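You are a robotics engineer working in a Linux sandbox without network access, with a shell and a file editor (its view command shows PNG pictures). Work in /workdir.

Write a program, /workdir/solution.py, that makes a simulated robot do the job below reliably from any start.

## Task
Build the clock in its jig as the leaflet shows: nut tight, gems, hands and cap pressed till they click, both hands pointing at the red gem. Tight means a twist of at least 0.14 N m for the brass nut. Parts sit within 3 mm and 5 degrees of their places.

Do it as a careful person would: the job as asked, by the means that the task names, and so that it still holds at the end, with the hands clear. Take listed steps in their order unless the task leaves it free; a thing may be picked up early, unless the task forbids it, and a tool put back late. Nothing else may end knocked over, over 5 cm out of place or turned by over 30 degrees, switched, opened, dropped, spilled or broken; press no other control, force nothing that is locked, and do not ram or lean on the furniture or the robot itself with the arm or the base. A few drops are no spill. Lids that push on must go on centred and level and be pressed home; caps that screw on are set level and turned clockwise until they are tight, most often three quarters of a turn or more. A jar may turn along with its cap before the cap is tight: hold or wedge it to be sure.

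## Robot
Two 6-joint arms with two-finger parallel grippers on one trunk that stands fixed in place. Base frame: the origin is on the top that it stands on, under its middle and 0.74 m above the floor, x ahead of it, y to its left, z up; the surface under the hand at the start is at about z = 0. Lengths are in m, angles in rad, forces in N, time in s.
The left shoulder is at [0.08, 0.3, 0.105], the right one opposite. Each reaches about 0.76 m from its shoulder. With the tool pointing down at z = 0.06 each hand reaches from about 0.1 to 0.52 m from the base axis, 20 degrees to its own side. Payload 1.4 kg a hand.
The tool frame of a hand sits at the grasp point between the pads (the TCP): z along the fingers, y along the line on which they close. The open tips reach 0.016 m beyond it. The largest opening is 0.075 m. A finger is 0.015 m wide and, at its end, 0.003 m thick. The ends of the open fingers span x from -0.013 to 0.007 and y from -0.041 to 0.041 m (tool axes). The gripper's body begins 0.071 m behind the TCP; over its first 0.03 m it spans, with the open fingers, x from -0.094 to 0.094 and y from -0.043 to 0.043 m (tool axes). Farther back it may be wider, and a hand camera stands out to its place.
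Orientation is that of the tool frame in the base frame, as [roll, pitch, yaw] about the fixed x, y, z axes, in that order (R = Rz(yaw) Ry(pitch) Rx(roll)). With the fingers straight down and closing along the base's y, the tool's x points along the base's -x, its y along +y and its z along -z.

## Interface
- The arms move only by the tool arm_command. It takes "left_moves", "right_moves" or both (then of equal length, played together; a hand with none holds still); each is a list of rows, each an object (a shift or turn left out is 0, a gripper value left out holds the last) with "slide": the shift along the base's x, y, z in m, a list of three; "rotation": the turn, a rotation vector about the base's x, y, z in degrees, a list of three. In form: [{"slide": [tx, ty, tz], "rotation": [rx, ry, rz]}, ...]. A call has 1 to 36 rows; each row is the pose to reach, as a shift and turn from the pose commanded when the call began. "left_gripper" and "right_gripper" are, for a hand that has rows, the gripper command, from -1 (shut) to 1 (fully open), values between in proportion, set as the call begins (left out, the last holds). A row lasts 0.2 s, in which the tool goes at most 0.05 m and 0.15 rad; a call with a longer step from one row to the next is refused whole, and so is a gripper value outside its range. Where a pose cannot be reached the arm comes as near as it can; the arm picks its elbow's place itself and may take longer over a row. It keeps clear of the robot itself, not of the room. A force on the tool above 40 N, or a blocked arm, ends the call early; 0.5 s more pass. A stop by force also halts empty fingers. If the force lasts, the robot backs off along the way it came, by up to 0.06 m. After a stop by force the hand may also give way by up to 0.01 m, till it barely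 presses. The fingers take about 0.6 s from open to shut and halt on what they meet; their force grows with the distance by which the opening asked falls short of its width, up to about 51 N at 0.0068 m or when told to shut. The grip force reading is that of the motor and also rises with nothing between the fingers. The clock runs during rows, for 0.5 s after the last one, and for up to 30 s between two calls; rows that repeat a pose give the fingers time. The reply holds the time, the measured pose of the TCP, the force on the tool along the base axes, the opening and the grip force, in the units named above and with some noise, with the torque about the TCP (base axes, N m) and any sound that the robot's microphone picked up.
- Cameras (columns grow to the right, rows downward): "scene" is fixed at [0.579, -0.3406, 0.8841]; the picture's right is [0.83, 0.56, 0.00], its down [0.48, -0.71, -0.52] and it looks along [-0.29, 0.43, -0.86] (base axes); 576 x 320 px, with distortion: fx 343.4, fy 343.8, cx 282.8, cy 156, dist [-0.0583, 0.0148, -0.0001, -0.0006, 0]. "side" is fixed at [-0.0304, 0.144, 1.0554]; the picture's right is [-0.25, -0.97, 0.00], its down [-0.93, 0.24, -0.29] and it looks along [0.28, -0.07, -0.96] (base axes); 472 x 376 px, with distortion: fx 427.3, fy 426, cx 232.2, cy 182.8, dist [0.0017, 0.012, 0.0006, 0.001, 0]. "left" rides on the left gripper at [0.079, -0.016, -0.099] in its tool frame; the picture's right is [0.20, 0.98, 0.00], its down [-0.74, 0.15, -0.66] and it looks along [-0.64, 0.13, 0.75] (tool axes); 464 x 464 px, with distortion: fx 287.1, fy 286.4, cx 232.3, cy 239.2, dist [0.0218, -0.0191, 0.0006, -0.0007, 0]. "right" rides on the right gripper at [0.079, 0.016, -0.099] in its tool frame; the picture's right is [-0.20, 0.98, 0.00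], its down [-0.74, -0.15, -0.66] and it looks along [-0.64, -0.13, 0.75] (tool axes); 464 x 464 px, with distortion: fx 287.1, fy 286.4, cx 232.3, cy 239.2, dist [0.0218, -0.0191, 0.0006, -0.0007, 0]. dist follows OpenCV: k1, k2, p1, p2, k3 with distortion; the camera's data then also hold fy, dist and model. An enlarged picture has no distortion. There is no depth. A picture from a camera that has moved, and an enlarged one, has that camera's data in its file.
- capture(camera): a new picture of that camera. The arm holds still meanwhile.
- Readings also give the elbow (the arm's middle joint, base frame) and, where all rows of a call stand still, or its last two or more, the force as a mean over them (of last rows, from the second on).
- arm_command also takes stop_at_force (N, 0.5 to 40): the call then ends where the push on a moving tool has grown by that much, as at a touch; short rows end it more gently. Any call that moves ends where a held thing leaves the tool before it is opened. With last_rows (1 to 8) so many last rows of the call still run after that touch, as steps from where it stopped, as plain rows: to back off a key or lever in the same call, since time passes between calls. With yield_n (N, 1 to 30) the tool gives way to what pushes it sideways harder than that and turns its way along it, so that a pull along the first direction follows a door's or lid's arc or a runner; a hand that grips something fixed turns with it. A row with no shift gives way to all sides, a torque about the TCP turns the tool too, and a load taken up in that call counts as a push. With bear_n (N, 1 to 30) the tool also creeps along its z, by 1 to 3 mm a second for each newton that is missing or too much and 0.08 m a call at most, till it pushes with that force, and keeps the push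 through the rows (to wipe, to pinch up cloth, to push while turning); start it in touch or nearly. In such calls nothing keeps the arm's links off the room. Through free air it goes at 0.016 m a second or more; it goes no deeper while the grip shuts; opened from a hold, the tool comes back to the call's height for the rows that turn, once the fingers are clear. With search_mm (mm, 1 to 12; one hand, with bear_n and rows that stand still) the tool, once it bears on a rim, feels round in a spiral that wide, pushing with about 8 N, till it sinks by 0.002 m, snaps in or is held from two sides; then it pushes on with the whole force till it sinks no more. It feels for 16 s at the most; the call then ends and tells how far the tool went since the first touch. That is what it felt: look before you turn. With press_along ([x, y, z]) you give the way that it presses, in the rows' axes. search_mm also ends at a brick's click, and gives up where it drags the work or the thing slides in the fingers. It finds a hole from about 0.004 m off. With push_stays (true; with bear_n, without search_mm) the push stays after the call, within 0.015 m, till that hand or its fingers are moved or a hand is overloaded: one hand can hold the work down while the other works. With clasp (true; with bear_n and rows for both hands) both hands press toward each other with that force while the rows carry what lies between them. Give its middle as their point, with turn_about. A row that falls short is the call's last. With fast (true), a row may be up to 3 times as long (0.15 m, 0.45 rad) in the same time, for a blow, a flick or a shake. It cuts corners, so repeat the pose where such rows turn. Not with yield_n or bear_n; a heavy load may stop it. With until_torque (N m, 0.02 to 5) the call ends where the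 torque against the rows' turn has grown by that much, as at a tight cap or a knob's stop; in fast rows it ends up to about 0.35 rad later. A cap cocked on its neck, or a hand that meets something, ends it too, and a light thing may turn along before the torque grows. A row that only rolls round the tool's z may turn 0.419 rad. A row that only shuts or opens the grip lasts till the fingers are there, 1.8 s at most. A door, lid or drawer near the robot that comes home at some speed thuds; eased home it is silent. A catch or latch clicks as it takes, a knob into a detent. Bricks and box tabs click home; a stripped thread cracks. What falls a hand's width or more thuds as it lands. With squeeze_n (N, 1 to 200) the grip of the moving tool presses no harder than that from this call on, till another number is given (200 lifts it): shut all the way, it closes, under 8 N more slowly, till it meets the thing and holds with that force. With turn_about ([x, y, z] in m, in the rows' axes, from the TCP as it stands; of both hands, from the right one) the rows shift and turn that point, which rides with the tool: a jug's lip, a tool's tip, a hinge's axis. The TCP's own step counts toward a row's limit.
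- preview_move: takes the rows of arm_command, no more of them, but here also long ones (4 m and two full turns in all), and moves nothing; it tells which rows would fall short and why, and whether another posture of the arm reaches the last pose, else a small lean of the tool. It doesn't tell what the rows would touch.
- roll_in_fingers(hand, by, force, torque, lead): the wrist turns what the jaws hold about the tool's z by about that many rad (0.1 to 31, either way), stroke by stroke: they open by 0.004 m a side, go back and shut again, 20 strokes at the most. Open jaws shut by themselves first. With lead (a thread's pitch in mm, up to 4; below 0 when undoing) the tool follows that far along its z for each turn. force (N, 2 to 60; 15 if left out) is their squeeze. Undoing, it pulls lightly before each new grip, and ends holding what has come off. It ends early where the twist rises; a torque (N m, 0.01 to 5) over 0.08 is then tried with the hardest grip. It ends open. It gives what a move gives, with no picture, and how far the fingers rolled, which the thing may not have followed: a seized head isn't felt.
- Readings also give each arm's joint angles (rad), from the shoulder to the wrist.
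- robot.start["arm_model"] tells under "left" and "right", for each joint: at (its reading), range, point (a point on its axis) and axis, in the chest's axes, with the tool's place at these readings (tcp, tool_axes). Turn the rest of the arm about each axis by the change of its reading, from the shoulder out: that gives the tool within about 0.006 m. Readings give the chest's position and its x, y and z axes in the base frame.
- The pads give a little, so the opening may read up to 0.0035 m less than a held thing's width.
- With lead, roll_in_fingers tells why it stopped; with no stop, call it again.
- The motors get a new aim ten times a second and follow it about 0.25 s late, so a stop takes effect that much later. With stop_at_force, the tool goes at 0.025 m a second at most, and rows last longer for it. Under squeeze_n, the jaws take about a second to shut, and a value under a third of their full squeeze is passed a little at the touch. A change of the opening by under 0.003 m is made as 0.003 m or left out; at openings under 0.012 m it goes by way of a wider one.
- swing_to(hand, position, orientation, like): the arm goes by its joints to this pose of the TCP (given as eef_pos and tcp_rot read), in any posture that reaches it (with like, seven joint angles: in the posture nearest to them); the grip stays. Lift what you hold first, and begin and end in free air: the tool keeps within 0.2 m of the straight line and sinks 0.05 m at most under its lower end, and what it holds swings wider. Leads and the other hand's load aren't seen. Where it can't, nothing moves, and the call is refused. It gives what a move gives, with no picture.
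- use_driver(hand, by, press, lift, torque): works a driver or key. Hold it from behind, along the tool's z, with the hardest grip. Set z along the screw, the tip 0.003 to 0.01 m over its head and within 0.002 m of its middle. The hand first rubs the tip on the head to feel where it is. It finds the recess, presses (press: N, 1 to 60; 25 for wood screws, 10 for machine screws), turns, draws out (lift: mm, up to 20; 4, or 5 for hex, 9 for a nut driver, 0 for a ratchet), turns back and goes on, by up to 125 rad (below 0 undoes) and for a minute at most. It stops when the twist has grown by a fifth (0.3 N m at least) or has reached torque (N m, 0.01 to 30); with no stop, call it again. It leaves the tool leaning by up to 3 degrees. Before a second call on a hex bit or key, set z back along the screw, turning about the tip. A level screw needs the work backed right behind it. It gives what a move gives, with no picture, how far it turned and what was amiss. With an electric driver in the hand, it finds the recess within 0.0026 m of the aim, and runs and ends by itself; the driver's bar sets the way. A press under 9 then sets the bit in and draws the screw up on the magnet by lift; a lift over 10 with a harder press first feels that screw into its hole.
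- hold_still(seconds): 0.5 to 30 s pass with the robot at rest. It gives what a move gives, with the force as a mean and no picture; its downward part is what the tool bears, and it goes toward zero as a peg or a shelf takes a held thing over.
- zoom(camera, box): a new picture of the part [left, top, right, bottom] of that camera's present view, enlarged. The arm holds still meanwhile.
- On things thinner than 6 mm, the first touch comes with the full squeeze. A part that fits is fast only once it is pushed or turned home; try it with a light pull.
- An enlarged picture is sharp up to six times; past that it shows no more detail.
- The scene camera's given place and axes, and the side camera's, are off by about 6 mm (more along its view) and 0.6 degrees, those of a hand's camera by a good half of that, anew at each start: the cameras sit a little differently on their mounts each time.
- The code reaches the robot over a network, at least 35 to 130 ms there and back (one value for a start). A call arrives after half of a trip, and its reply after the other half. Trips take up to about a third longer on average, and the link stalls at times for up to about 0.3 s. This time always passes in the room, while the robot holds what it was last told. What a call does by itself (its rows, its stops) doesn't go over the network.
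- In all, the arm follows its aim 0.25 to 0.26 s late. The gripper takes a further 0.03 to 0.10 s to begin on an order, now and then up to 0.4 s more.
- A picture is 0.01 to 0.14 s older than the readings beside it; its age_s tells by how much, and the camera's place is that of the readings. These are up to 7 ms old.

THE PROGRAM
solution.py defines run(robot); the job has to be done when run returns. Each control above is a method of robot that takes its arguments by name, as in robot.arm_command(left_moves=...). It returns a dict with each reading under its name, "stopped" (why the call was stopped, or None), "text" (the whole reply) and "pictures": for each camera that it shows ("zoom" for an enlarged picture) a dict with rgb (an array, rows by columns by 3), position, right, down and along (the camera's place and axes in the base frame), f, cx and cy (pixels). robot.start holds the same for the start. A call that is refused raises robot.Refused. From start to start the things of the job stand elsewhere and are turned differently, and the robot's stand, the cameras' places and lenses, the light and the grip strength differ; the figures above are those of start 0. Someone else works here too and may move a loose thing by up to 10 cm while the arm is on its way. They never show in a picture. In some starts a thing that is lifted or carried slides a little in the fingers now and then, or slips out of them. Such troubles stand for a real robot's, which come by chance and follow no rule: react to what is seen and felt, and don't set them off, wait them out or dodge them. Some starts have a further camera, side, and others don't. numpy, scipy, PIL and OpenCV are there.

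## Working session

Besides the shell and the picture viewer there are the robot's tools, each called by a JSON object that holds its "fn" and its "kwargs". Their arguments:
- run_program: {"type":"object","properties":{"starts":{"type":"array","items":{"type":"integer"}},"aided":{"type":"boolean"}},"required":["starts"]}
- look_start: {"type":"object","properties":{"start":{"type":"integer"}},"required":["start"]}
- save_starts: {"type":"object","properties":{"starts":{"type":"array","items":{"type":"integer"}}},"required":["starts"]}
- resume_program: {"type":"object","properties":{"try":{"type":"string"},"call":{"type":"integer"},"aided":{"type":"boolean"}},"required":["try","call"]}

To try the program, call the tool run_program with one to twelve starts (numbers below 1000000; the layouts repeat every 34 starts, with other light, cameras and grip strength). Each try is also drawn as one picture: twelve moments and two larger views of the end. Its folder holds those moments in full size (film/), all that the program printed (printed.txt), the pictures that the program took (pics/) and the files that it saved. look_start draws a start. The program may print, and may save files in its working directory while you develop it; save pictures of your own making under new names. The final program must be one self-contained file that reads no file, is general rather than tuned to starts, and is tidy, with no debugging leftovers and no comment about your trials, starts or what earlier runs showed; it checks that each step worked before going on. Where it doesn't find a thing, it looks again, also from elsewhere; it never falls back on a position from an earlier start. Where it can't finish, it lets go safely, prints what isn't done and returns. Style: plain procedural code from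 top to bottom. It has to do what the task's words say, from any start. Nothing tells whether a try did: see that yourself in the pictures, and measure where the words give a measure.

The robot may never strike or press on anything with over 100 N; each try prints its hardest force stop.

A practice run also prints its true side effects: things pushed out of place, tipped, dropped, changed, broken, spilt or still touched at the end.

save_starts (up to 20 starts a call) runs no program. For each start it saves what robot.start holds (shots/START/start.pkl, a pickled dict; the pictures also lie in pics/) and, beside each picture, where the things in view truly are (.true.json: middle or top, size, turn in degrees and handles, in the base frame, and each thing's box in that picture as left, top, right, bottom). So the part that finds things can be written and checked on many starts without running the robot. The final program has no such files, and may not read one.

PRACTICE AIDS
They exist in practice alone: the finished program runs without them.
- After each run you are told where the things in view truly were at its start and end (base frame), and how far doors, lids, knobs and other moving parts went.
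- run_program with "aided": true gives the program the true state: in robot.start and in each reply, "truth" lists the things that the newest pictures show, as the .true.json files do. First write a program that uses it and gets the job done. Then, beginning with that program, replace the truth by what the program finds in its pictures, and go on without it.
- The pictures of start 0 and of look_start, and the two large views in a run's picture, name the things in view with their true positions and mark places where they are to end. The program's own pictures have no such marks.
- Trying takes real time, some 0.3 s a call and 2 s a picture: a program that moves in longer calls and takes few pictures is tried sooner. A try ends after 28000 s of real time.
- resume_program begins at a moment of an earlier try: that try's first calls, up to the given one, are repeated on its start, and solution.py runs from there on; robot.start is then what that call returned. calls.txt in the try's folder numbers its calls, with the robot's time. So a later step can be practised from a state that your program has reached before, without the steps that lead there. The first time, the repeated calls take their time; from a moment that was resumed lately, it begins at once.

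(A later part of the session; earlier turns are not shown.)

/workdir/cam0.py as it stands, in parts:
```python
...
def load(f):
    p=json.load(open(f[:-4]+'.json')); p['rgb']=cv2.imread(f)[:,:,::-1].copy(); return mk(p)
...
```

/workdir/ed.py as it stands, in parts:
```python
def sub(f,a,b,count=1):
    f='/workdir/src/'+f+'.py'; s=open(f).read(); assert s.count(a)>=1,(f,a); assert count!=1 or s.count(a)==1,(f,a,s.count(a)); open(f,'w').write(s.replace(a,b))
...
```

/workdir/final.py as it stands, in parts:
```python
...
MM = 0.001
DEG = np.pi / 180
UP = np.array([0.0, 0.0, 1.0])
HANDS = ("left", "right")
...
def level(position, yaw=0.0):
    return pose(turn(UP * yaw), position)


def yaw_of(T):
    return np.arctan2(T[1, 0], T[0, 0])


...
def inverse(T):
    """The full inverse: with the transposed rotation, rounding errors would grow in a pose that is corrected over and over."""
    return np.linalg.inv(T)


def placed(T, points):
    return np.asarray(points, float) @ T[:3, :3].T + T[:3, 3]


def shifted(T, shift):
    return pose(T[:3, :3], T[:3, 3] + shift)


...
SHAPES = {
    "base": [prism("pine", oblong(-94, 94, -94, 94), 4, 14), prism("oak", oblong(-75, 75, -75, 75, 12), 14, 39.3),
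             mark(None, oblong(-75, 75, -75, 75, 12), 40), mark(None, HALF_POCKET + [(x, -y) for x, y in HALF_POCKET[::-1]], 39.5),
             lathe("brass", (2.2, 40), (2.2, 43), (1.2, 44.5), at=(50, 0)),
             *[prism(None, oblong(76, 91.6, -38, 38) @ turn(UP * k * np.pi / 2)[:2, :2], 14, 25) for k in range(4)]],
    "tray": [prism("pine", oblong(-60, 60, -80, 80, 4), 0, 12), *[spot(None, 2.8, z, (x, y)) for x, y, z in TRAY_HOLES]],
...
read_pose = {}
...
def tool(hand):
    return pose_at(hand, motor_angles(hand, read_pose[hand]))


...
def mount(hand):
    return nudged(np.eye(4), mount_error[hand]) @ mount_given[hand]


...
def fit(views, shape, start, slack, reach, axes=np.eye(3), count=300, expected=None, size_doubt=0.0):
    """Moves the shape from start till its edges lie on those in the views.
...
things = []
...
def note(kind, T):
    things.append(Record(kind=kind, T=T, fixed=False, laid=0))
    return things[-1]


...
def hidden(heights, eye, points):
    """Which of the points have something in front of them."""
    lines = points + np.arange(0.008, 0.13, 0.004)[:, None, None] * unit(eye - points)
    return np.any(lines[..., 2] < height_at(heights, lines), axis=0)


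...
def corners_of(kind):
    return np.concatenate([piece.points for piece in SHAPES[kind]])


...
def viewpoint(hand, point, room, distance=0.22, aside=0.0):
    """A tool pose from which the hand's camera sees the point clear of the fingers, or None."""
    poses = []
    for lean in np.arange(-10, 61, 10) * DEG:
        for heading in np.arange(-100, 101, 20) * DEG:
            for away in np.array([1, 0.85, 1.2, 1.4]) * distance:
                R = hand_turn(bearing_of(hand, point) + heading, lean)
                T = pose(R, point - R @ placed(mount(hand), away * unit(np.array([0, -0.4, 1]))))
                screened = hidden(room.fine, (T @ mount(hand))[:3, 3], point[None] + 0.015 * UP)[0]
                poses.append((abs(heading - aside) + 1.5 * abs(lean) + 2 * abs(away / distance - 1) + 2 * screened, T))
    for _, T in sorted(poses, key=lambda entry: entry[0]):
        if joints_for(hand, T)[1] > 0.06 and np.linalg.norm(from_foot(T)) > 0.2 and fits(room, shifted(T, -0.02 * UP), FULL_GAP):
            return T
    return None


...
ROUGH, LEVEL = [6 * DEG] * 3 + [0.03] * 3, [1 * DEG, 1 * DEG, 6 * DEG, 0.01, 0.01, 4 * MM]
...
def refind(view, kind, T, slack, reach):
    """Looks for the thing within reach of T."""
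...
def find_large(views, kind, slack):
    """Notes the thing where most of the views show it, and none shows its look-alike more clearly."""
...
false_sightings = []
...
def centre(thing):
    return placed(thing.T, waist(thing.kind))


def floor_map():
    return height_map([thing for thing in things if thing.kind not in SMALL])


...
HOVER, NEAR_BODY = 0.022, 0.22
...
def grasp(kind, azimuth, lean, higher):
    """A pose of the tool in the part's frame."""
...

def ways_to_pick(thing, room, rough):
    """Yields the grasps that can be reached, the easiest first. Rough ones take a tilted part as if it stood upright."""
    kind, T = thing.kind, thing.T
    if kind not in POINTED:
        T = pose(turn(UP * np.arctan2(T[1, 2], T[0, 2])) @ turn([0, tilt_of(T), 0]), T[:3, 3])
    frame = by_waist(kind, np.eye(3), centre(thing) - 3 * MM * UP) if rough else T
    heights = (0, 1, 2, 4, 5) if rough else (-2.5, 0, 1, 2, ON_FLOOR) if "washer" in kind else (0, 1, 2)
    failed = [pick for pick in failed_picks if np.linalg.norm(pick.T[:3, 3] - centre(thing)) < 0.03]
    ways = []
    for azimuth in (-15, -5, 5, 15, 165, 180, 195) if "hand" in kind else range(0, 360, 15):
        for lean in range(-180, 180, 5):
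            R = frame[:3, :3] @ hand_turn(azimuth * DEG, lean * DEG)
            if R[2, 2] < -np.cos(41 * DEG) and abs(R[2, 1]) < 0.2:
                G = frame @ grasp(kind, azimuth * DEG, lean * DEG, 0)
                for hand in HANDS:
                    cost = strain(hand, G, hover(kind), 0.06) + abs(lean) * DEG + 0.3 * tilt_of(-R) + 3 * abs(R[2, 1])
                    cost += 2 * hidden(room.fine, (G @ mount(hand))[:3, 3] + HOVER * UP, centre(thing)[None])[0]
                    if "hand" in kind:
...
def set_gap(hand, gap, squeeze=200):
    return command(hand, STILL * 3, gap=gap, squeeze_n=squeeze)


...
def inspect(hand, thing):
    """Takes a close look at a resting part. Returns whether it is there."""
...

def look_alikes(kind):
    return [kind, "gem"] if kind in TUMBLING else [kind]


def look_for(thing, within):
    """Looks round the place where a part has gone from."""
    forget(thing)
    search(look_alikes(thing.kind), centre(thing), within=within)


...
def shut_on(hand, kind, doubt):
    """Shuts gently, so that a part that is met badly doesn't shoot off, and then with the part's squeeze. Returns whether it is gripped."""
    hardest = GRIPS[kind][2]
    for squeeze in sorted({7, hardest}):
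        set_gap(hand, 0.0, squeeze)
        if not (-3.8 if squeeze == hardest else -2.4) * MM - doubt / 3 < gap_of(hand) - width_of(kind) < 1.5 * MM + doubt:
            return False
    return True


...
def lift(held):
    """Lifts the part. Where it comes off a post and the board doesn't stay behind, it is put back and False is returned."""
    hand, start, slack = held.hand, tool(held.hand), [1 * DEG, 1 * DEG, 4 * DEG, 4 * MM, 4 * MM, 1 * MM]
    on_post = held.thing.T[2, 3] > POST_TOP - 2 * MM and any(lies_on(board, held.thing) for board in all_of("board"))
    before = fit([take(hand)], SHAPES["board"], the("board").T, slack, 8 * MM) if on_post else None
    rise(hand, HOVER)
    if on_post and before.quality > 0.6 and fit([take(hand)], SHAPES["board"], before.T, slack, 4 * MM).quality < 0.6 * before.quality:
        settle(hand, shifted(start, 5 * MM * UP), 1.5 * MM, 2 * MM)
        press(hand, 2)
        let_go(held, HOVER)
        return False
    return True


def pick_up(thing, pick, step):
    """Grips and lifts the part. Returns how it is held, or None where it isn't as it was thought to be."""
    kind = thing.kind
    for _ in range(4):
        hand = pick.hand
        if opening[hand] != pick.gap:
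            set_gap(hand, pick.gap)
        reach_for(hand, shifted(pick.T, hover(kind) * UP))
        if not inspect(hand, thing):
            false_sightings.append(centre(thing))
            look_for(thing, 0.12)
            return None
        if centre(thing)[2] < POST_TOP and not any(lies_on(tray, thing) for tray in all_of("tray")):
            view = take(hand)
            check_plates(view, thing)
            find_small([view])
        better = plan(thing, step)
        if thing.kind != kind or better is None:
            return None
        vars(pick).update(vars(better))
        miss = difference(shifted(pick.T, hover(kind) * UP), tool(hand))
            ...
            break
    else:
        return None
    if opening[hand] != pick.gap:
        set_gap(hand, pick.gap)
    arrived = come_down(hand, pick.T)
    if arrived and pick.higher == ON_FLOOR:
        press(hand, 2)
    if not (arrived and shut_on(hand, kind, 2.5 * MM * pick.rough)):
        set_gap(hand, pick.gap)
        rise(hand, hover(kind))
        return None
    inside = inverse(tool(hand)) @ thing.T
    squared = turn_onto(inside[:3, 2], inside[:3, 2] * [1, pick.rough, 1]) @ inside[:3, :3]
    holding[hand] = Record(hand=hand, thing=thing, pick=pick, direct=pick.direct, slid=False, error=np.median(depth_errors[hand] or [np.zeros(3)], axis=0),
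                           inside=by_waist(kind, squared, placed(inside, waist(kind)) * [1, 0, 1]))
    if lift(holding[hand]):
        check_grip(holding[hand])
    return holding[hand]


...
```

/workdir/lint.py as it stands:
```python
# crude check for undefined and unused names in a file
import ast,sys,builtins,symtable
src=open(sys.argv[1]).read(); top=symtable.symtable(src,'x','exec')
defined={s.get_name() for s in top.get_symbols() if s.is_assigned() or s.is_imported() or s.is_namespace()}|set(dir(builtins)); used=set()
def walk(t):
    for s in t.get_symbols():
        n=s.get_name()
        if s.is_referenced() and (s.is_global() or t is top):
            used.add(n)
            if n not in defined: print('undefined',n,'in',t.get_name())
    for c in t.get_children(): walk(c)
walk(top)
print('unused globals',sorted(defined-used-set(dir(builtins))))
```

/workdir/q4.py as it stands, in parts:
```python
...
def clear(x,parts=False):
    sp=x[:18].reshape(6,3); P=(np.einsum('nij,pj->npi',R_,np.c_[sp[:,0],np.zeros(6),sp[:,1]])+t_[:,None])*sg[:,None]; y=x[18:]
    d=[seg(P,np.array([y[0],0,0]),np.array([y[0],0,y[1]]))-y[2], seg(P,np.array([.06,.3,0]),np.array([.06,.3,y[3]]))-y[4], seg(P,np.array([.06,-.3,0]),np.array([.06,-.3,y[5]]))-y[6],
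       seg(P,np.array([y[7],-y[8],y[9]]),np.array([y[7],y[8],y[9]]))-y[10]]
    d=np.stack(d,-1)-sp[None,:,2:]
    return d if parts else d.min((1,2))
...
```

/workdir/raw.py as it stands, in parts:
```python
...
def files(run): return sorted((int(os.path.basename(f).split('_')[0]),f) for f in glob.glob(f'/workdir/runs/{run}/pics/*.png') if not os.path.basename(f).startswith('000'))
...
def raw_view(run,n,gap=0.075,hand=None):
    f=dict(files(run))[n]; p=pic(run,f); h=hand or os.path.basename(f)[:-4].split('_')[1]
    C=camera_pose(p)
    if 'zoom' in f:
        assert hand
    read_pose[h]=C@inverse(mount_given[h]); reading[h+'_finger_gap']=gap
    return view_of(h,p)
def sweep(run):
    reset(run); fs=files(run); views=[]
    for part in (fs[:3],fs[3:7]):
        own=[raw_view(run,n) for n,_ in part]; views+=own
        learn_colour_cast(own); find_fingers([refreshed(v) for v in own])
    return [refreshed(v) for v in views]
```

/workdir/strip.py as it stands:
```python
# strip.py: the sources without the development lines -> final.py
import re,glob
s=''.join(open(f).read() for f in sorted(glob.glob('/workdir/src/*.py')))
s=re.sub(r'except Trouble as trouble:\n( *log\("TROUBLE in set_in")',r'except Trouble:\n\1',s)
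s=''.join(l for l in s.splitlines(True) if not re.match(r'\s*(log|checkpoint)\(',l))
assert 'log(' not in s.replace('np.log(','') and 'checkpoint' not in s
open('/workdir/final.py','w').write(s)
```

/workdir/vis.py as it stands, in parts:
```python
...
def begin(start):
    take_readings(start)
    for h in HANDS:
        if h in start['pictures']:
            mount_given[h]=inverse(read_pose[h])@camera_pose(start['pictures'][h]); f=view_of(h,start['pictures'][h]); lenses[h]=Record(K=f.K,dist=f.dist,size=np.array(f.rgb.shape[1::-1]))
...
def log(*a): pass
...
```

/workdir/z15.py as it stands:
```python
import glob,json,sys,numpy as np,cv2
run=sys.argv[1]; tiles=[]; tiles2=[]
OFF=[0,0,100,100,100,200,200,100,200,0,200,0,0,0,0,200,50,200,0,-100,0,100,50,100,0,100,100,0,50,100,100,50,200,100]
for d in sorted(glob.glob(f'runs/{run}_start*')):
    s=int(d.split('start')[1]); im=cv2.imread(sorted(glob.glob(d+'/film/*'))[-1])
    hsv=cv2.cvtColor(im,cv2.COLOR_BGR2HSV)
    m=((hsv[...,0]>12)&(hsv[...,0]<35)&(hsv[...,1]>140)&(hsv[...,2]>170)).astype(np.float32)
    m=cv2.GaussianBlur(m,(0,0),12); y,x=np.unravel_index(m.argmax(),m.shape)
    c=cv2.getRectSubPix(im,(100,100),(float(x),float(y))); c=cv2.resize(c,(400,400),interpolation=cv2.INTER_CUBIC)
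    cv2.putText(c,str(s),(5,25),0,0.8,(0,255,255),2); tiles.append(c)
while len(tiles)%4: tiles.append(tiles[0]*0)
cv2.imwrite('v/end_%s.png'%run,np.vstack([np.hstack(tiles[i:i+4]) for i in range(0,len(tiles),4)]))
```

View /workdir/v/a.png

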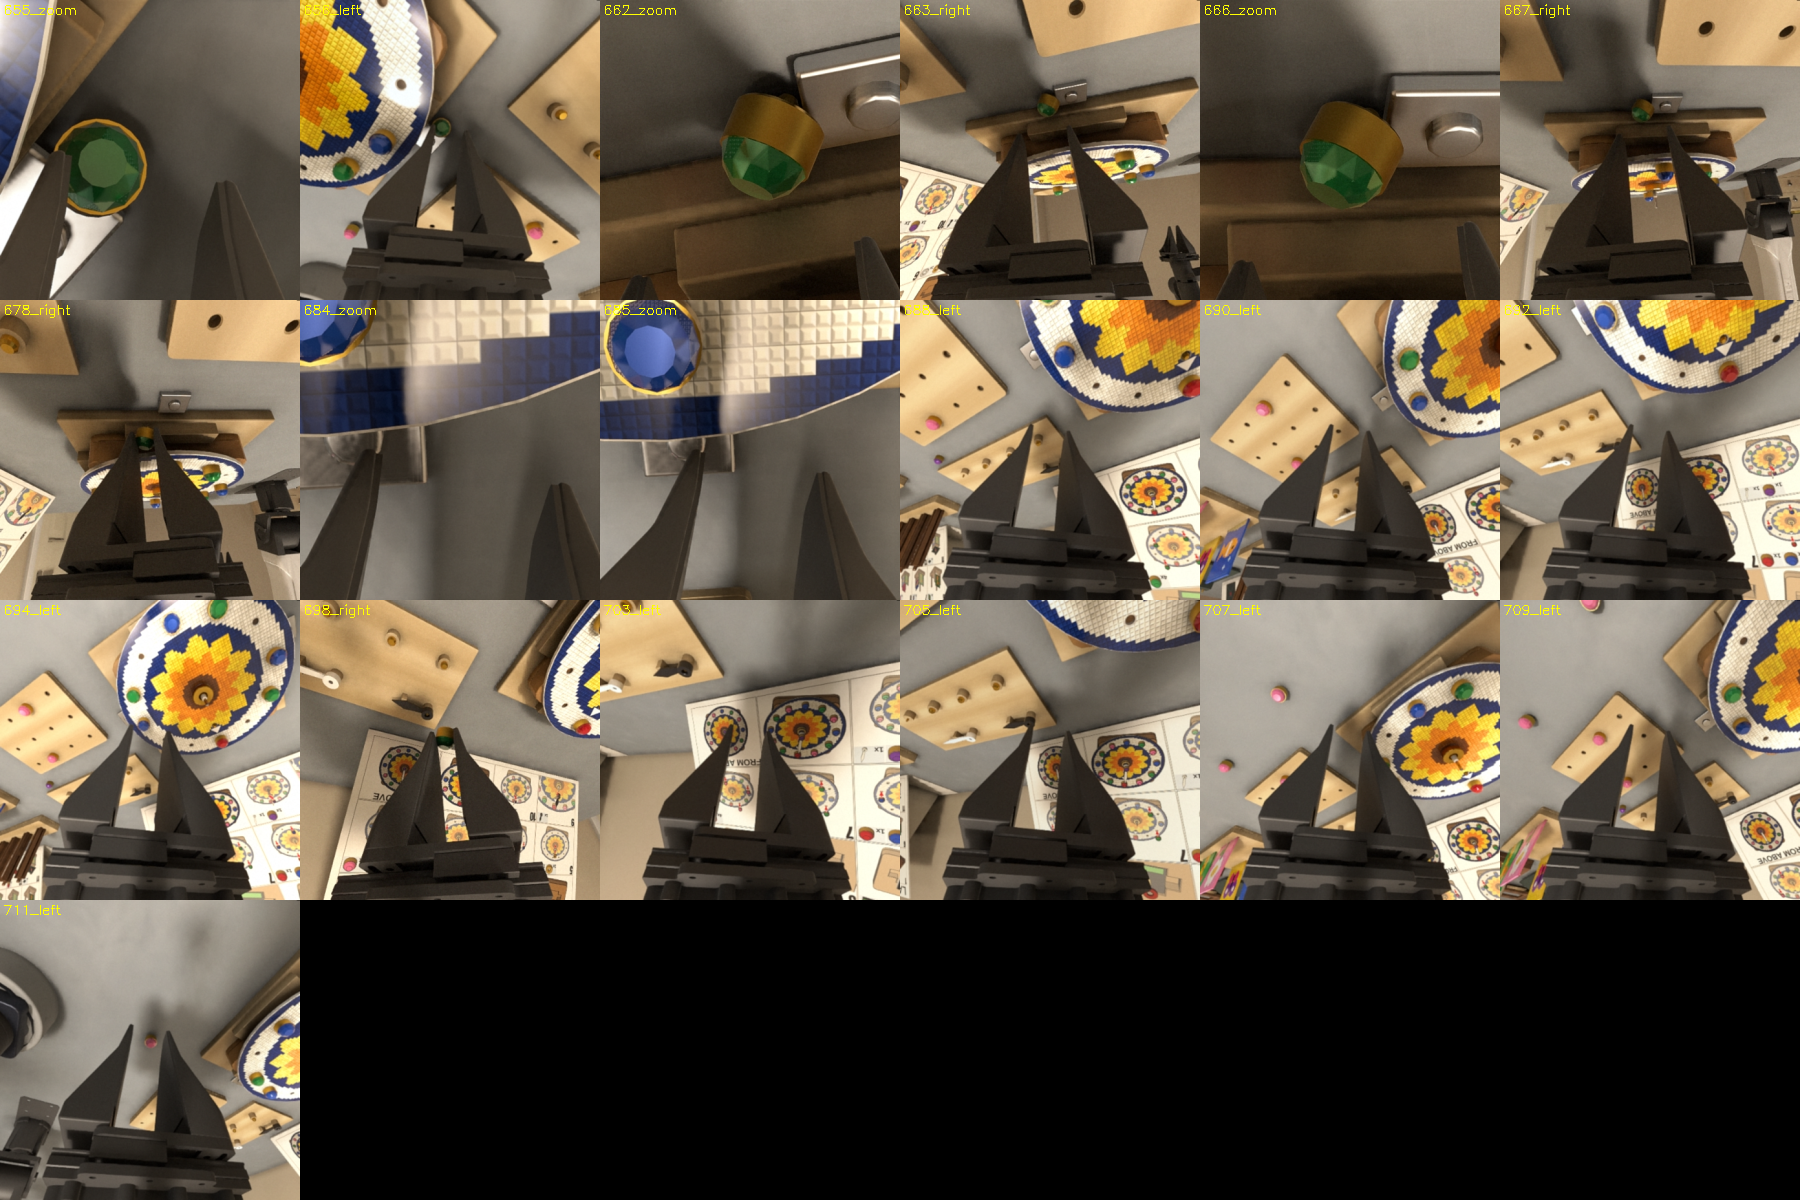

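View /workdir/runs/062_start217/film.png

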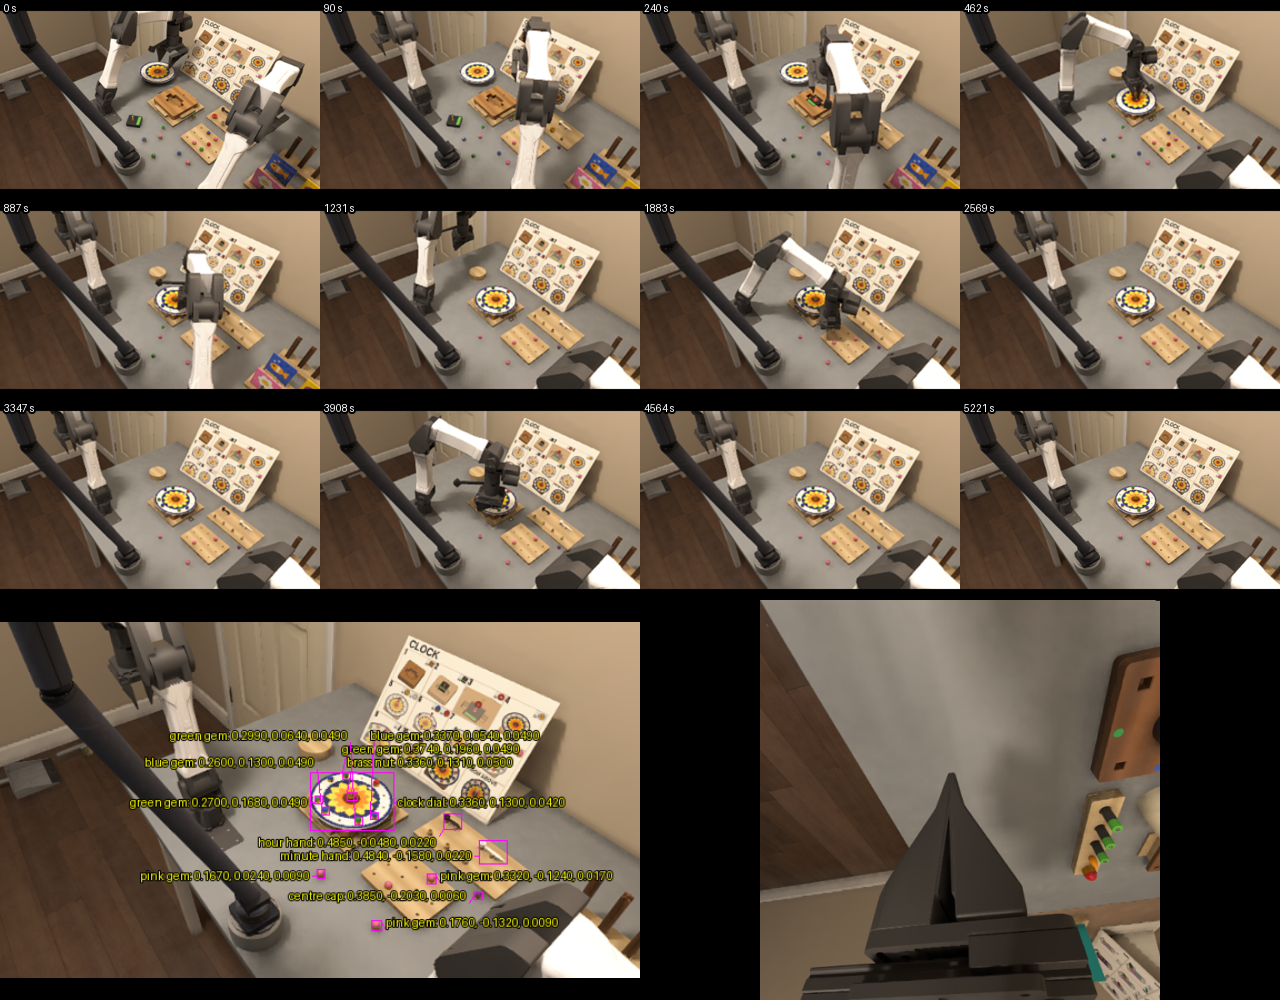

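```bash
cd /workdir; cat > z41.py <<'E'
from raw import *
import raw
raw.start_of=lambda run: pickle.load(open(sorted(glob.glob('/workdir/shots/*/start.pkl'))[0],'rb'))
S=SHAPES['board']; slack=[1 * DEG, 1 * DEG, 4 * DEG, 4 * MM, 4 * MM, 1 * MM]
for s in sys.argv[1:]:
    run='062_start'+s; sweep(run); fs=files(run); nm={n:os.path.basename(f)[:-4].split('_')[1] for n,f in fs}
    B={}
    for h in HANDS:
        things.clear(); find_large([raw_view(run,n) for n,_ in fs[11:18] if nm[n]==h][-2:],'board',ROUGH)
        if things: B[h]=things[0].T
    for n,h in nm.items():
        if h in B and nm.get(n+2)==h and nm.get(n+3)=='zoom' and n+1 not in nm:
            a=raw_view(run,n,.016); b=raw_view(run,n+2,.016)
            tip=placed(a.tool,[0,0,.012]); up=(b.tool-a.tool)[2,3]
            if np.all(np.abs(placed(inverse(B[h]),tip)[:2])<[.065,.125]) and .008<up<.035:
                f=refind(a,'board',level((*B[h][:2,3],tip[2]-.022),yaw_of(B[h])),ROUGH,0.03)
                if not f: continue
                f=fit([a],S,f.T,slack,8*MM); g=fit([b],S,f.T,slack,4*MM)
                free=fit([b],S,shifted(f.T,(b.tool-a.tool)[:3,3]/2),[4*DEG]*3+[5*MM]*3,8*MM)
                raised=(placed(free.T@inverse(f.T),tip)-tip)[2]
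                print(s,n,h,'up %.0f before %.2f rest %.2f ratio %.2f | free %.2f raised %.1f'%(up/MM,f.quality,g.quality,g.quality/f.quality,free.quality,raised/MM),flush=True)
E
export OMP_NUM_THREADS=1 OPENBLAS_NUM_THREADS=1; (timeout 20 python3 z41.py 222 214 215 216 218 > /tmp/o1 2>&1 &  timeout 20 python3 z41.py 220 221 223 224 225 > /tmp/o2 2>&1; wait); cat /tmp/o1 /tmp/o2; grep -n "opening\[" src/*.py; cat ed.py
```

```text
222 222 left up 21 before 0.71 rest 0.79 ratio 1.12 | free 0.79 raised 1.7
222 984 left up 23 before 0.76 rest 0.76 ratio 1.00 | free 0.60 raised 0.6
222 1077 right up 17 before 0.86 rest 0.53 ratio 0.62 | free 0.77 raised 19.8
214 274 left up 21 before 0.78 rest 0.81 ratio 1.04 | free 0.59 raised 2.7
215 101 left up 21 before 0.79 rest 0.86 ratio 1.09 | free 0.86 raised 0.1
215 188 left up 18 before 0.73 rest 0.79 ratio 1.08 | free 0.79 raised 1.4
220 177 left up 18 before 0.77 rest 0.84 ratio 1.08 | free 0.84 raised 1.3
220 225 left up 22 before 0.85 rest 0.87 ratio 1.02 | free 0.87 raised 0.2
220 905 left up 22 before 0.82 rest 0.89 ratio 1.08 | free 0.75 raised 1.8
223 239 right up 21 before 0.81 rest 0.83 ratio 1.03 | free 0.81 raised -0.8
src/20_arm.py:110:        opening[hand] = gap
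src/37_moving.py:82:    points = np.concatenate(gripper_points(opening[hand]) + ((placed(held.inside, corners_of(held.thing.kind)),) if held else ()))
src/70_handle.py:126:        if opening[hand] != pick.gap:
src/70_handle.py:147:    if opening[hand] != pick.gap:
def sub(f,a,b,count=1):
    f='/workdir/src/'+f+'.py'; s=open(f).read(); assert s.count(a)>=1,(f,a); assert count!=1 or s.count(a)==1,(f,a,s.count(a)); open(f,'w').write(s.replace(a,b))
def swap(f,start,end,b):
    """replaces from `start` up to (not including) `end`"""
    f='/workdir/src/'+f+'.py'; s=open(f).read(); i=s.index(start); j=s.index(end,i+1) if end else len(s); open(f,'w').write(s[:i]+b+s[j:])
```

```bash
cd /workdir; cat > /tmp/e.py <<'E'
from ed import *
sub('70_handle','.quality < 0.6 * before.quality','.quality < 0.8 * before.quality')
sub('70_handle','''        set_gap(hand, 0.0, squeeze)
        log("gap"''','''        try:
            set_gap(hand, 0.0, squeeze)
        except Trouble as trouble:  # the hand has given way, and may hold the part all the same
            print(f"{kind}: {trouble}")
        log("gap"''')
sub('70_handle','''def look_alikes(kind):''','''def screened(hand, thing):
    """Whether the tray, the board or the jig hides some of the part from the hand's camera."""
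    return hidden(floor_map(), (tool(hand) @ mount(hand))[:3, 3], placed(thing.T, corners_of(thing.kind))).mean() > 0.1


def look_alikes(kind):''')
sub('70_handle','''    kind = thing.kind
    for _ in range(4):
        hand = pick.hand''','''    kind, seen_whole = thing.kind, False
    for _ in range(4):
        hand = pick.hand''')
sub('70_handle','''        if not inspect(hand, thing):
            false_sightings.append(centre(thing))
            look_for(thing, 0.12)
            return None
''','''        if seen_whole and failed_on(thing) and screened(hand, thing):  # the look from the other side has to do
            break
        if not inspect(hand, thing):
            false_sightings.append(centre(thing))
            look_for(thing, 0.12)
            return None
        seen_whole = not screened(hand, thing)
''')
sub('70_handle','''    if not (arrived and shut_on(hand, kind, 2.5 * MM * pick.rough)):''','''    shut_at = tool(hand)
    if not (arrived and shut_on(hand, kind, 2.5 * MM * pick.rough)):''')
sub('70_handle','''    inside = inverse(tool(hand)) @ thing.T
''','''    gave_way = np.linalg.norm((tool(hand) - shut_at)[:3, 3]) > 4 * MM
    inside = inverse(shut_at if gave_way else tool(hand)) @ thing.T
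''')
sub('60_plan','''def ways_to_pick(thing, room, rough):''','''def failed_on(thing):
    return [pick for pick in failed_picks if np.linalg.norm(pick.T[:3, 3] - centre(thing)) < 0.03]


def ways_to_pick(thing, room, rough):''')
sub('60_plan','''    failed = [pick for pick in failed_picks if np.linalg.norm(pick.T[:3, 3] - centre(thing)) < 0.03]
    ways = []
''','''    failed, ways = failed_on(thing), []
''')
sub('37_moving','screened = hidden(','out_of_sight = hidden(')
sub('37_moving','2 * screened, T','2 * out_of_sight, T')
E
PYTHONPATH=. python3 /tmp/e.py && python3 strip.py && cp final.py solution.py && python3 lint.py solution.py; cp final.py final_063.py; cp -r src src_063; diff final_062.py solution.py; cat > z42.py <<'E'
from vis import *
begin(pickle.load(open(sorted(glob.glob('/workdir/shots/*/start.pkl'))[0],'rb')))
note('tray',level((.299,.07,0),0)); cap=note('cap',level((.366,.133,0),0)); g=note('green gem',level((.299,.05,.012),0)); g2=note('blue gem',level((.2,.2,.004),0))
for th in (cap,g,g2):
  out=[]
  for hd,ln in ((0,0),(0,30),(45,0),(90,0),(135,0)):
    read_pose['left']=shifted(th.T@grasp(th.kind,hd*DEG,ln*DEG,0),HOVER*UP); out.append(bool(screened('left',th)))
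  print(th.kind,out,failed_on(th))
E
python3 z42.py
```

```text
unused globals ['_', 'run']
837,838c837,838
<                 screened = hidden(room.fine, (T @ mount(hand))[:3, 3], point[None] + 0.015 * UP)[0]
<                 poses.append((abs(heading - aside) + 1.5 * abs(lean) + 2 * abs(away / distance - 1) + 2 * screened, T))
---
>                 out_of_sight = hidden(room.fine, (T @ mount(hand))[:3, 3], point[None] + 0.015 * UP)[0]
>                 poses.append((abs(heading - aside) + 1.5 * abs(lean) + 2 * abs(away / distance - 1) + 2 * out_of_sight, T))
1385a1386,1389
> def failed_on(thing):
>     return [pick for pick in failed_picks if np.linalg.norm(pick.T[:3, 3] - centre(thing)) < 0.03]
> 
> 
1393,1394c1397
<     failed = [pick for pick in failed_picks if np.linalg.norm(pick.T[:3, 3] - centre(thing)) < 0.03]
<     ways = []
---
>     failed, ways = failed_on(thing), []
1586a1590,1594
> def screened(hand, thing):
>     """Whether the tray, the board or the jig hides some of the part from the hand's camera."""
>     return hidden(floor_map(), (tool(hand) @ mount(hand))[:3, 3], placed(thing.T, corners_of(thing.kind))).mean() > 0.1
> 
> 
1622c1630,1633
<         set_gap(hand, 0.0, squeeze)
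---
>         try:
>             set_gap(hand, 0.0, squeeze)
>         except Trouble as trouble:  # the hand has given way, and may hold the part all the same
>             print(f"{kind}: {trouble}")
1646c1657
<     if on_post and before.quality > 0.6 and fit([take(hand)], SHAPES["board"], before.T, slack, 4 * MM).quality < 0.6 * before.quality:
---
>     if on_post and before.quality > 0.6 and fit([take(hand)], SHAPES["board"], before.T, slack, 4 * MM).quality < 0.8 * before.quality:
1656c1667
<     kind = thing.kind
---
>     kind, seen_whole = thing.kind, False
1661a1673,1674
>         if seen_whole and failed_on(thing) and screened(hand, thing):  # the look from the other side has to do
>             break
1665a1679
>         seen_whole = not screened(hand, thing)
1683a1698
>     shut_at = tool(hand)
1688c1703,1704
<     inside = inverse(tool(hand)) @ thing.T
---
>     gave_way = np.linalg.norm((tool(hand) - shut_at)[:3, 3]) > 4 * MM
>     inside = inverse(shut_at if gave_way else tool(hand)) @ thing.T
cap [False, True, False, False, False] []
green gem [False, False, False, False, False] []
blue gem [False, False, False, False, False] []
```

```bash
cd /workdir; PYTHONPATH=. python3 -c "
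from ed import *
sub('70_handle','.mean() > 0.1\n','.mean() > 0.04\n')" && python3 strip.py && cp final.py solution.py && python3 lint.py solution.py; cp final.py final_063.py; cp src/*.py src_063/; python3 z42.py
```

```text
unused globals ['_', 'run']
cap [True, True, True, False, False] []
green gem [False, False, False, False, False] []
blue gem [False, False, False, False, False] []
```

{"fn": "run_program", "kwargs": {"starts": [226,227,228,229]}}

```text
start 226: the program ran to its end; ended at 1682 s after 908 calls; force stops 0; side effects: none; picture: runs/063_start226/film.png
truly, at the start (base frame, m): clock movement middle [0.127, 0.166, 0.027], turned 132.0 degrees; rubber washer middle [0.43, 0.03, 0.02], turned -91.0 degrees; clock dial middle [0.402, 0.462, 0.032], turned -102.0 degrees; steel washer middle [0.429, -0.02, 0.019], turned -91.0 degrees; brass nut middle [0.428, -0.07, 0.022], turned -91.0 degrees; hour hand middle [0.489, 0.016, 0.022], turned 179.0 degrees; minute hand middle [0.487, -0.094, 0.022], turned 179.0 degrees; centre cap middle [0.449, -0.135, 0.014], turned -76.0 degrees; green gem middle [0.289, -0.031, 0.017], turned -89.0 degrees; pink gem middle [0.378, -0.075, 0.008], turned 116.0 degrees; blue gem middle [0.17, 0.098, 0.008], turned 94.0 degrees; green gem middle [0.168, -0.161, 0.008], turned 130.0 degrees; pink gem middle [0.272, -0.195, 0.009], turned -148.0 degrees; blue gem middle [0.329, -0.03, 0.017], turned -89.0 degrees; green gem middle [0.119, 0.015, 0.009], turned -23.0 degrees; pink gem middle [0.191, -0.022, 0.009], turned 138.0 degrees
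truly, at the end (base frame, m): clock movement middle [0.332, 0.179, 0.047], turned -90.0 degrees; rubber washer middle [0.338, 0.179, 0.038], turned -84.0 degrees; clock dial middle [0.338, 0.179, 0.042], turned -88.0 degrees; steel washer middle [0.337, 0.18, 0.045], turned -43.0 degrees; brass nut middle [0.338, 0.179, 0.05], turned -92.0 degrees; hour hand middle [0.355, 0.18, 0.058], turned -88.0 degrees; minute hand middle [0.365, 0.18, 0.066], turned -88.0 degrees; centre cap middle [0.338, 0.179, 0.076], turned 73.0 degrees; green gem middle [0.302, 0.112, 0.049], turned -140.0 degrees; pink gem middle [0.402, 0.219, 0.049], turned 111.0 degrees; blue gem middle [0.335, 0.255, 0.049], turned -179.0 degrees; green gem middle [0.405, 0.143, 0.049], turned -100.0 degrees; pink gem middle [0.378, 0.114, 0.049], turned -103.0 degrees; blue gem middle [0.262, 0.176, 0.049], turned 25.0 degrees; green gem middle [0.271, 0.215, 0.049], turned 28.0 degrees; pink gem middle [0.298, 0.243, 0.049], turned -176.0 degrees
The clock is built.

start 227: the program ran to its end; ended at 1598 s after 896 calls; force stops 1, the hardest at 41 N; side effects: none; picture: runs/063_start227/film.png
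truly, at the start (base frame, m): clock movement middle [0.14, 0.49, 0.027], turned -80.0 degrees; rubber washer middle [0.428, 0.071, 0.02], turned -88.0 degrees; clock dial middle [0.417, 0.528, 0.032], turned -100.0 degrees; steel washer middle [0.43, 0.021, 0.019], turned -88.0 degrees; brass nut middle [0.431, -0.029, 0.022], turned -88.0 degrees; hour hand middle [0.489, 0.06, 0.022], turned -178.0 degrees; minute hand middle [0.492, -0.05, 0.022], turned -178.0 degrees; centre cap middle [0.439, -0.117, 0.014], turned 69.0 degrees; green gem middle [0.292, 0.015, 0.017], turned -90.0 degrees; pink gem middle [0.332, -0.025, 0.017], turned -90.0 degrees; blue gem middle [0.073, 0.059, 0.008], turned -103.0 degrees; green gem middle [0.197, -0.145, 0.008], turned 138.0 degrees; pink gem middle [0.252, -0.065, 0.017], turned -90.0 degrees; blue gem middle [0.38, 0.034, 0.008], turned -26.0 degrees; green gem middle [0.136, -0.063, 0.009], turned 33.0 degrees; pink gem middle [0.187, 0.087, 0.009], turned 169.0 degrees
truly, at the end (base frame, m): clock movement middle [0.331, 0.23, 0.047], turned -90.0 degrees; rubber washer middle [0.337, 0.23, 0.038], turned -128.0 degrees; clock dial middle [0.337, 0.23, 0.042], turned -91.0 degrees; steel washer middle [0.337, 0.23, 0.045], turned 39.0 degrees; brass nut middle [0.337, 0.23, 0.05], turned 44.0 degrees; hour hand middle [0.355, 0.229, 0.058], turned -91.0 degrees; minute hand middle [0.365, 0.229, 0.066], turned -91.0 degrees; centre cap middle [0.337, 0.23, 0.076], turned 99.0 degrees; green gem middle [0.298, 0.165, 0.049], turned -70.0 degrees; pink gem middle [0.271, 0.193, 0.049], turned -20.0 degrees; blue gem middle [0.336, 0.154, 0.049], turned 168.0 degrees; green gem middle [0.402, 0.191, 0.049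], turned -171.0 degrees; pink gem middle [0.404, 0.267, 0.049], turned -115.0 degrees; blue gem middle [0.338, 0.306, 0.049], turned 19.0 degrees; green gem middle [0.272, 0.269, 0.049], turned 99.0 degrees; pink gem middle [0.374, 0.164, 0.049], turned -150.0 degrees
minute hand: the minute hand does not find its way in
The clock is built.

start 228: the program ran to its end; ended at 1848 s after 1026 calls; force stops 0; side effects: none; picture: runs/063_start228/film.png
truly, at the start (base frame, m): clock movement middle [0.196, 0.182, 0.027], turned 61.0 degrees; rubber washer middle [0.433, -0.049, 0.02], turned -93.0 degrees; clock dial middle [0.41, 0.39, 0.032], turned -103.0 degrees; steel washer middle [0.43, -0.099, 0.019], turned -93.0 degrees; brass nut middle [0.428, -0.149, 0.022], turned -93.0 degrees; hour hand middle [0.492, -0.064, 0.022], turned 177.0 degrees; minute hand middle [0.487, -0.174, 0.022], turned 177.0 degrees; centre cap middle [0.364, -0.239, 0.006], turned 149.0 degrees; green gem middle [0.203, -0.11, 0.008], turned -65.0 degrees; pink gem middle [0.339, -0.134, 0.017], turned -96.0 degrees; blue gem middle [0.096, -0.008, 0.008], turned -166.0 degrees; green gem middle [0.081, -0.143, 0.008], turned -139.0 degrees; pink gem middle [0.295, -0.169, 0.017], turned -63.0 degrees; blue gem middle [0.342, -0.094, 0.017], turned -96.0 degrees; green gem middle [0.115, -0.061, 0.009], turned -54.0 degrees; pink gem middle [0.145, 0.066, 0.009], turned -9.0 degrees
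truly, at the end (base frame, m): clock movement middle [0.331, 0.13, 0.047], turned -90.0 degrees; rubber washer middle [0.337, 0.131, 0.038], turned -87.0 degrees; clock dial middle [0.337, 0.13, 0.042], turned -89.0 degrees; steel washer middle [0.338, 0.13, 0.045], turned -82.0 degrees; brass nut middle [0.337, 0.13, 0.05], turned 108.0 degrees; hour hand middle [0.355, 0.131, 0.058], turned -88.0 degrees; minute hand middle [0.365, 0.131, 0.066], turned -88.0 degrees; centre cap middle [0.337, 0.13, 0.076], turned -167.0 degrees; green gem middle [0.404, 0.093, 0.049], turned -12.0 degrees; pink gem middle [0.402, 0.169, 0.049], turned -73.0 degrees; blue gem middle [0.335, 0.206, 0.049], turned 170.0 degrees; green gem middle [0.374, 0.196, 0.049], turned 31.0 degrees; pink gem middle [0.377, 0.065, 0.049], turned -46.0 degrees; blue gem middle [0.339, 0.054, 0.049], turned 25.0 degrees; green gem middle [0.271, 0.166, 0.049], turned -11.0 degrees; pink gem middle [0.272, 0.09, 0.049], turned 12.0 degrees
green gem: the green gem does not find its way in
The clock is built.

start 229: the program ran to its end; ended at 1906 s after 1042 calls; force stops 0; side effects: none; picture: runs/063_start229/film.png
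truly, at the start (base frame, m): clock movement middle [0.215, 0.437, 0.027], turned -13.0 degrees; rubber washer middle [0.412, 0.051, 0.02], turned -87.0 degrees; clock dial middle [0.385, 0.483, 0.032], turned -85.0 degrees; steel washer middle [0.414, 0.001, 0.019], turned -87.0 degrees; brass nut middle [0.417, -0.049, 0.022], turned -87.0 degrees; hour hand middle [0.472, 0.041, 0.022], turned -177.0 degrees; minute hand middle [0.478, -0.069, 0.022], turned -177.0 degrees; centre cap middle [0.395, -0.174, 0.006], turned 134.0 degrees; green gem middle [0.292, 0.015, 0.017], turned -90.0 degrees; pink gem middle [0.23, -0.141, 0.008], turned 114.0 degrees; blue gem middle [0.252, 0.055, 0.017], turned -90.0 degrees; green gem middle [0.384, -0.072, 0.008], turned 107.0 degrees; pink gem middle [0.243, -0.124, 0.008], turned 25.0 degrees; blue gem middle [0.332, 0.015, 0.017], turned -90.0 degrees; green gem middle [0.273, -0.128, 0.008], turned -6.0 degrees; pink gem middle [0.051, 0.133, 0.009], turned -78.0 degrees
truly, at the end (base frame, m): clock movement middle [0.33, 0.229, 0.047], turned -90.0 degrees; rubber washer middle [0.336, 0.229, 0.038], turned 23.0 degrees; clock dial middle [0.337, 0.229, 0.042], turned -89.0 degrees; steel washer middle [0.336, 0.229, 0.045], turned -61.0 degrees; brass nut middle [0.336, 0.229, 0.05], turned -82.0 degrees; hour hand middle [0.354, 0.23, 0.058], turned -89.0 degrees; minute hand middle [0.364, 0.23, 0.066], turned -89.0 degrees; centre cap middle [0.336, 0.229, 0.076], turned 45.0 degrees; green gem middle [0.374, 0.295, 0.049], turned -42.0 degrees; pink gem middle [0.298, 0.294, 0.049], turned -153.0 degrees; blue gem middle [0.261, 0.228, 0.049], turned -54.0 degrees; green gem middle [0.403, 0.192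, 0.049], turned -28.0 degrees; pink gem middle [0.402, 0.268, 0.049], turned 111.0 degrees; blue gem middle [0.338, 0.153, 0.049], turned -51.0 degrees; green gem middle [0.27, 0.266, 0.049], turned 161.0 degrees; pink gem middle [0.376, 0.164, 0.049], turned -34.0 degrees
green gem: the green gem does not find its way in
The clock is built.
```

```bash
cd /workdir; cmp solution.py runs/063_start226/solution.py && echo same-as-run; grep -nE "log\(|checkpoint|open\(|pickle|imwrite" solution.py; python3 - <<'E'
import glob,os,cv2,numpy as np
tiles=[]
for run in [f'062_start{s}' for s in range(220,226)]+[f'063_start{s}' for s in range(226,230)]:
    fs=sorted((int(os.path.basename(f).split('_')[0]),f) for f in glob.glob(f'runs/{run}/pics/*.png') if 'zoom' not in f)
    im=cv2.resize(cv2.imread(fs[-1][1]),(380,380),interpolation=cv2.INTER_AREA); cv2.putText(im,run,(4,370),0,.6,(0,255,255),2); tiles.append(im)
    print(run,'|',open(f'runs/{run}/printed.txt').read().replace('\n',' / ')[:330])
cv2.imwrite('v/b.png',np.vstack([np.hstack(tiles[:5]),np.hstack(tiles[5:])]))
E
timeout 30 python3 z15.py 063
```

```text
same-as-run
406:        return standing_out(np.log(rgb.min(-1) + 0.05), window)
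409:    v = np.log(np.maximum(v, 0.01))
411:               (v - float(np.log(dark + 0.002))) / 0.5, (float(np.log(bright)) - v) / 0.5]
417:    tone = np.log(rgb.min(-1) + 0.05) if colour == "pale" else -np.log(rgb.max(-1) + 0.05)
512:    tone = np.log(rgb + 0.12)
879:        grey = np.median(pixels[np.ptp(np.log(pixels / grey), axis=1) < 0.1], axis=0)
969:        tone = np.log(sample(view, project(view, spots).reshape(-1, 121, 2)).min(-1) + 0.05)
062_start220 | green gem: the green gem does not find its way in / green gem: the green gem does not find its way in / minute hand: the minute hand does not find its way in / The clock is built. / 
062_start221 | green gem: the green gem does not find its way in / green gem: the green gem does not find its way in / green gem: the green gem does not find its way in / The clock is built. / 
062_start222 | cap: something is in the way of the right hand / cap: something is in the way of the right hand / cap: something is in the way of the right hand / cap: something is in the way of the right hand / cap: something is in the way of the right hand / cap: something is in the way of the right hand / cap: something is in the way of the 
062_start223 | The clock is built. / 
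062_start224 | green gem: the green gem does not find its way in / The clock is built. / 
062_start225 | blue gem: the blue gem does not find its way in / blue gem: the blue gem is not home / green gem: the green gem does not find its way in / The clock is built. / 
063_start226 | The clock is built. / 
063_start227 | minute hand: the minute hand does not find its way in / The clock is built. / 
063_start228 | green gem: the green gem does not find its way in / The clock is built. / 
063_start229 | green gem: the green gem does not find its way in / The clock is built. / 
```

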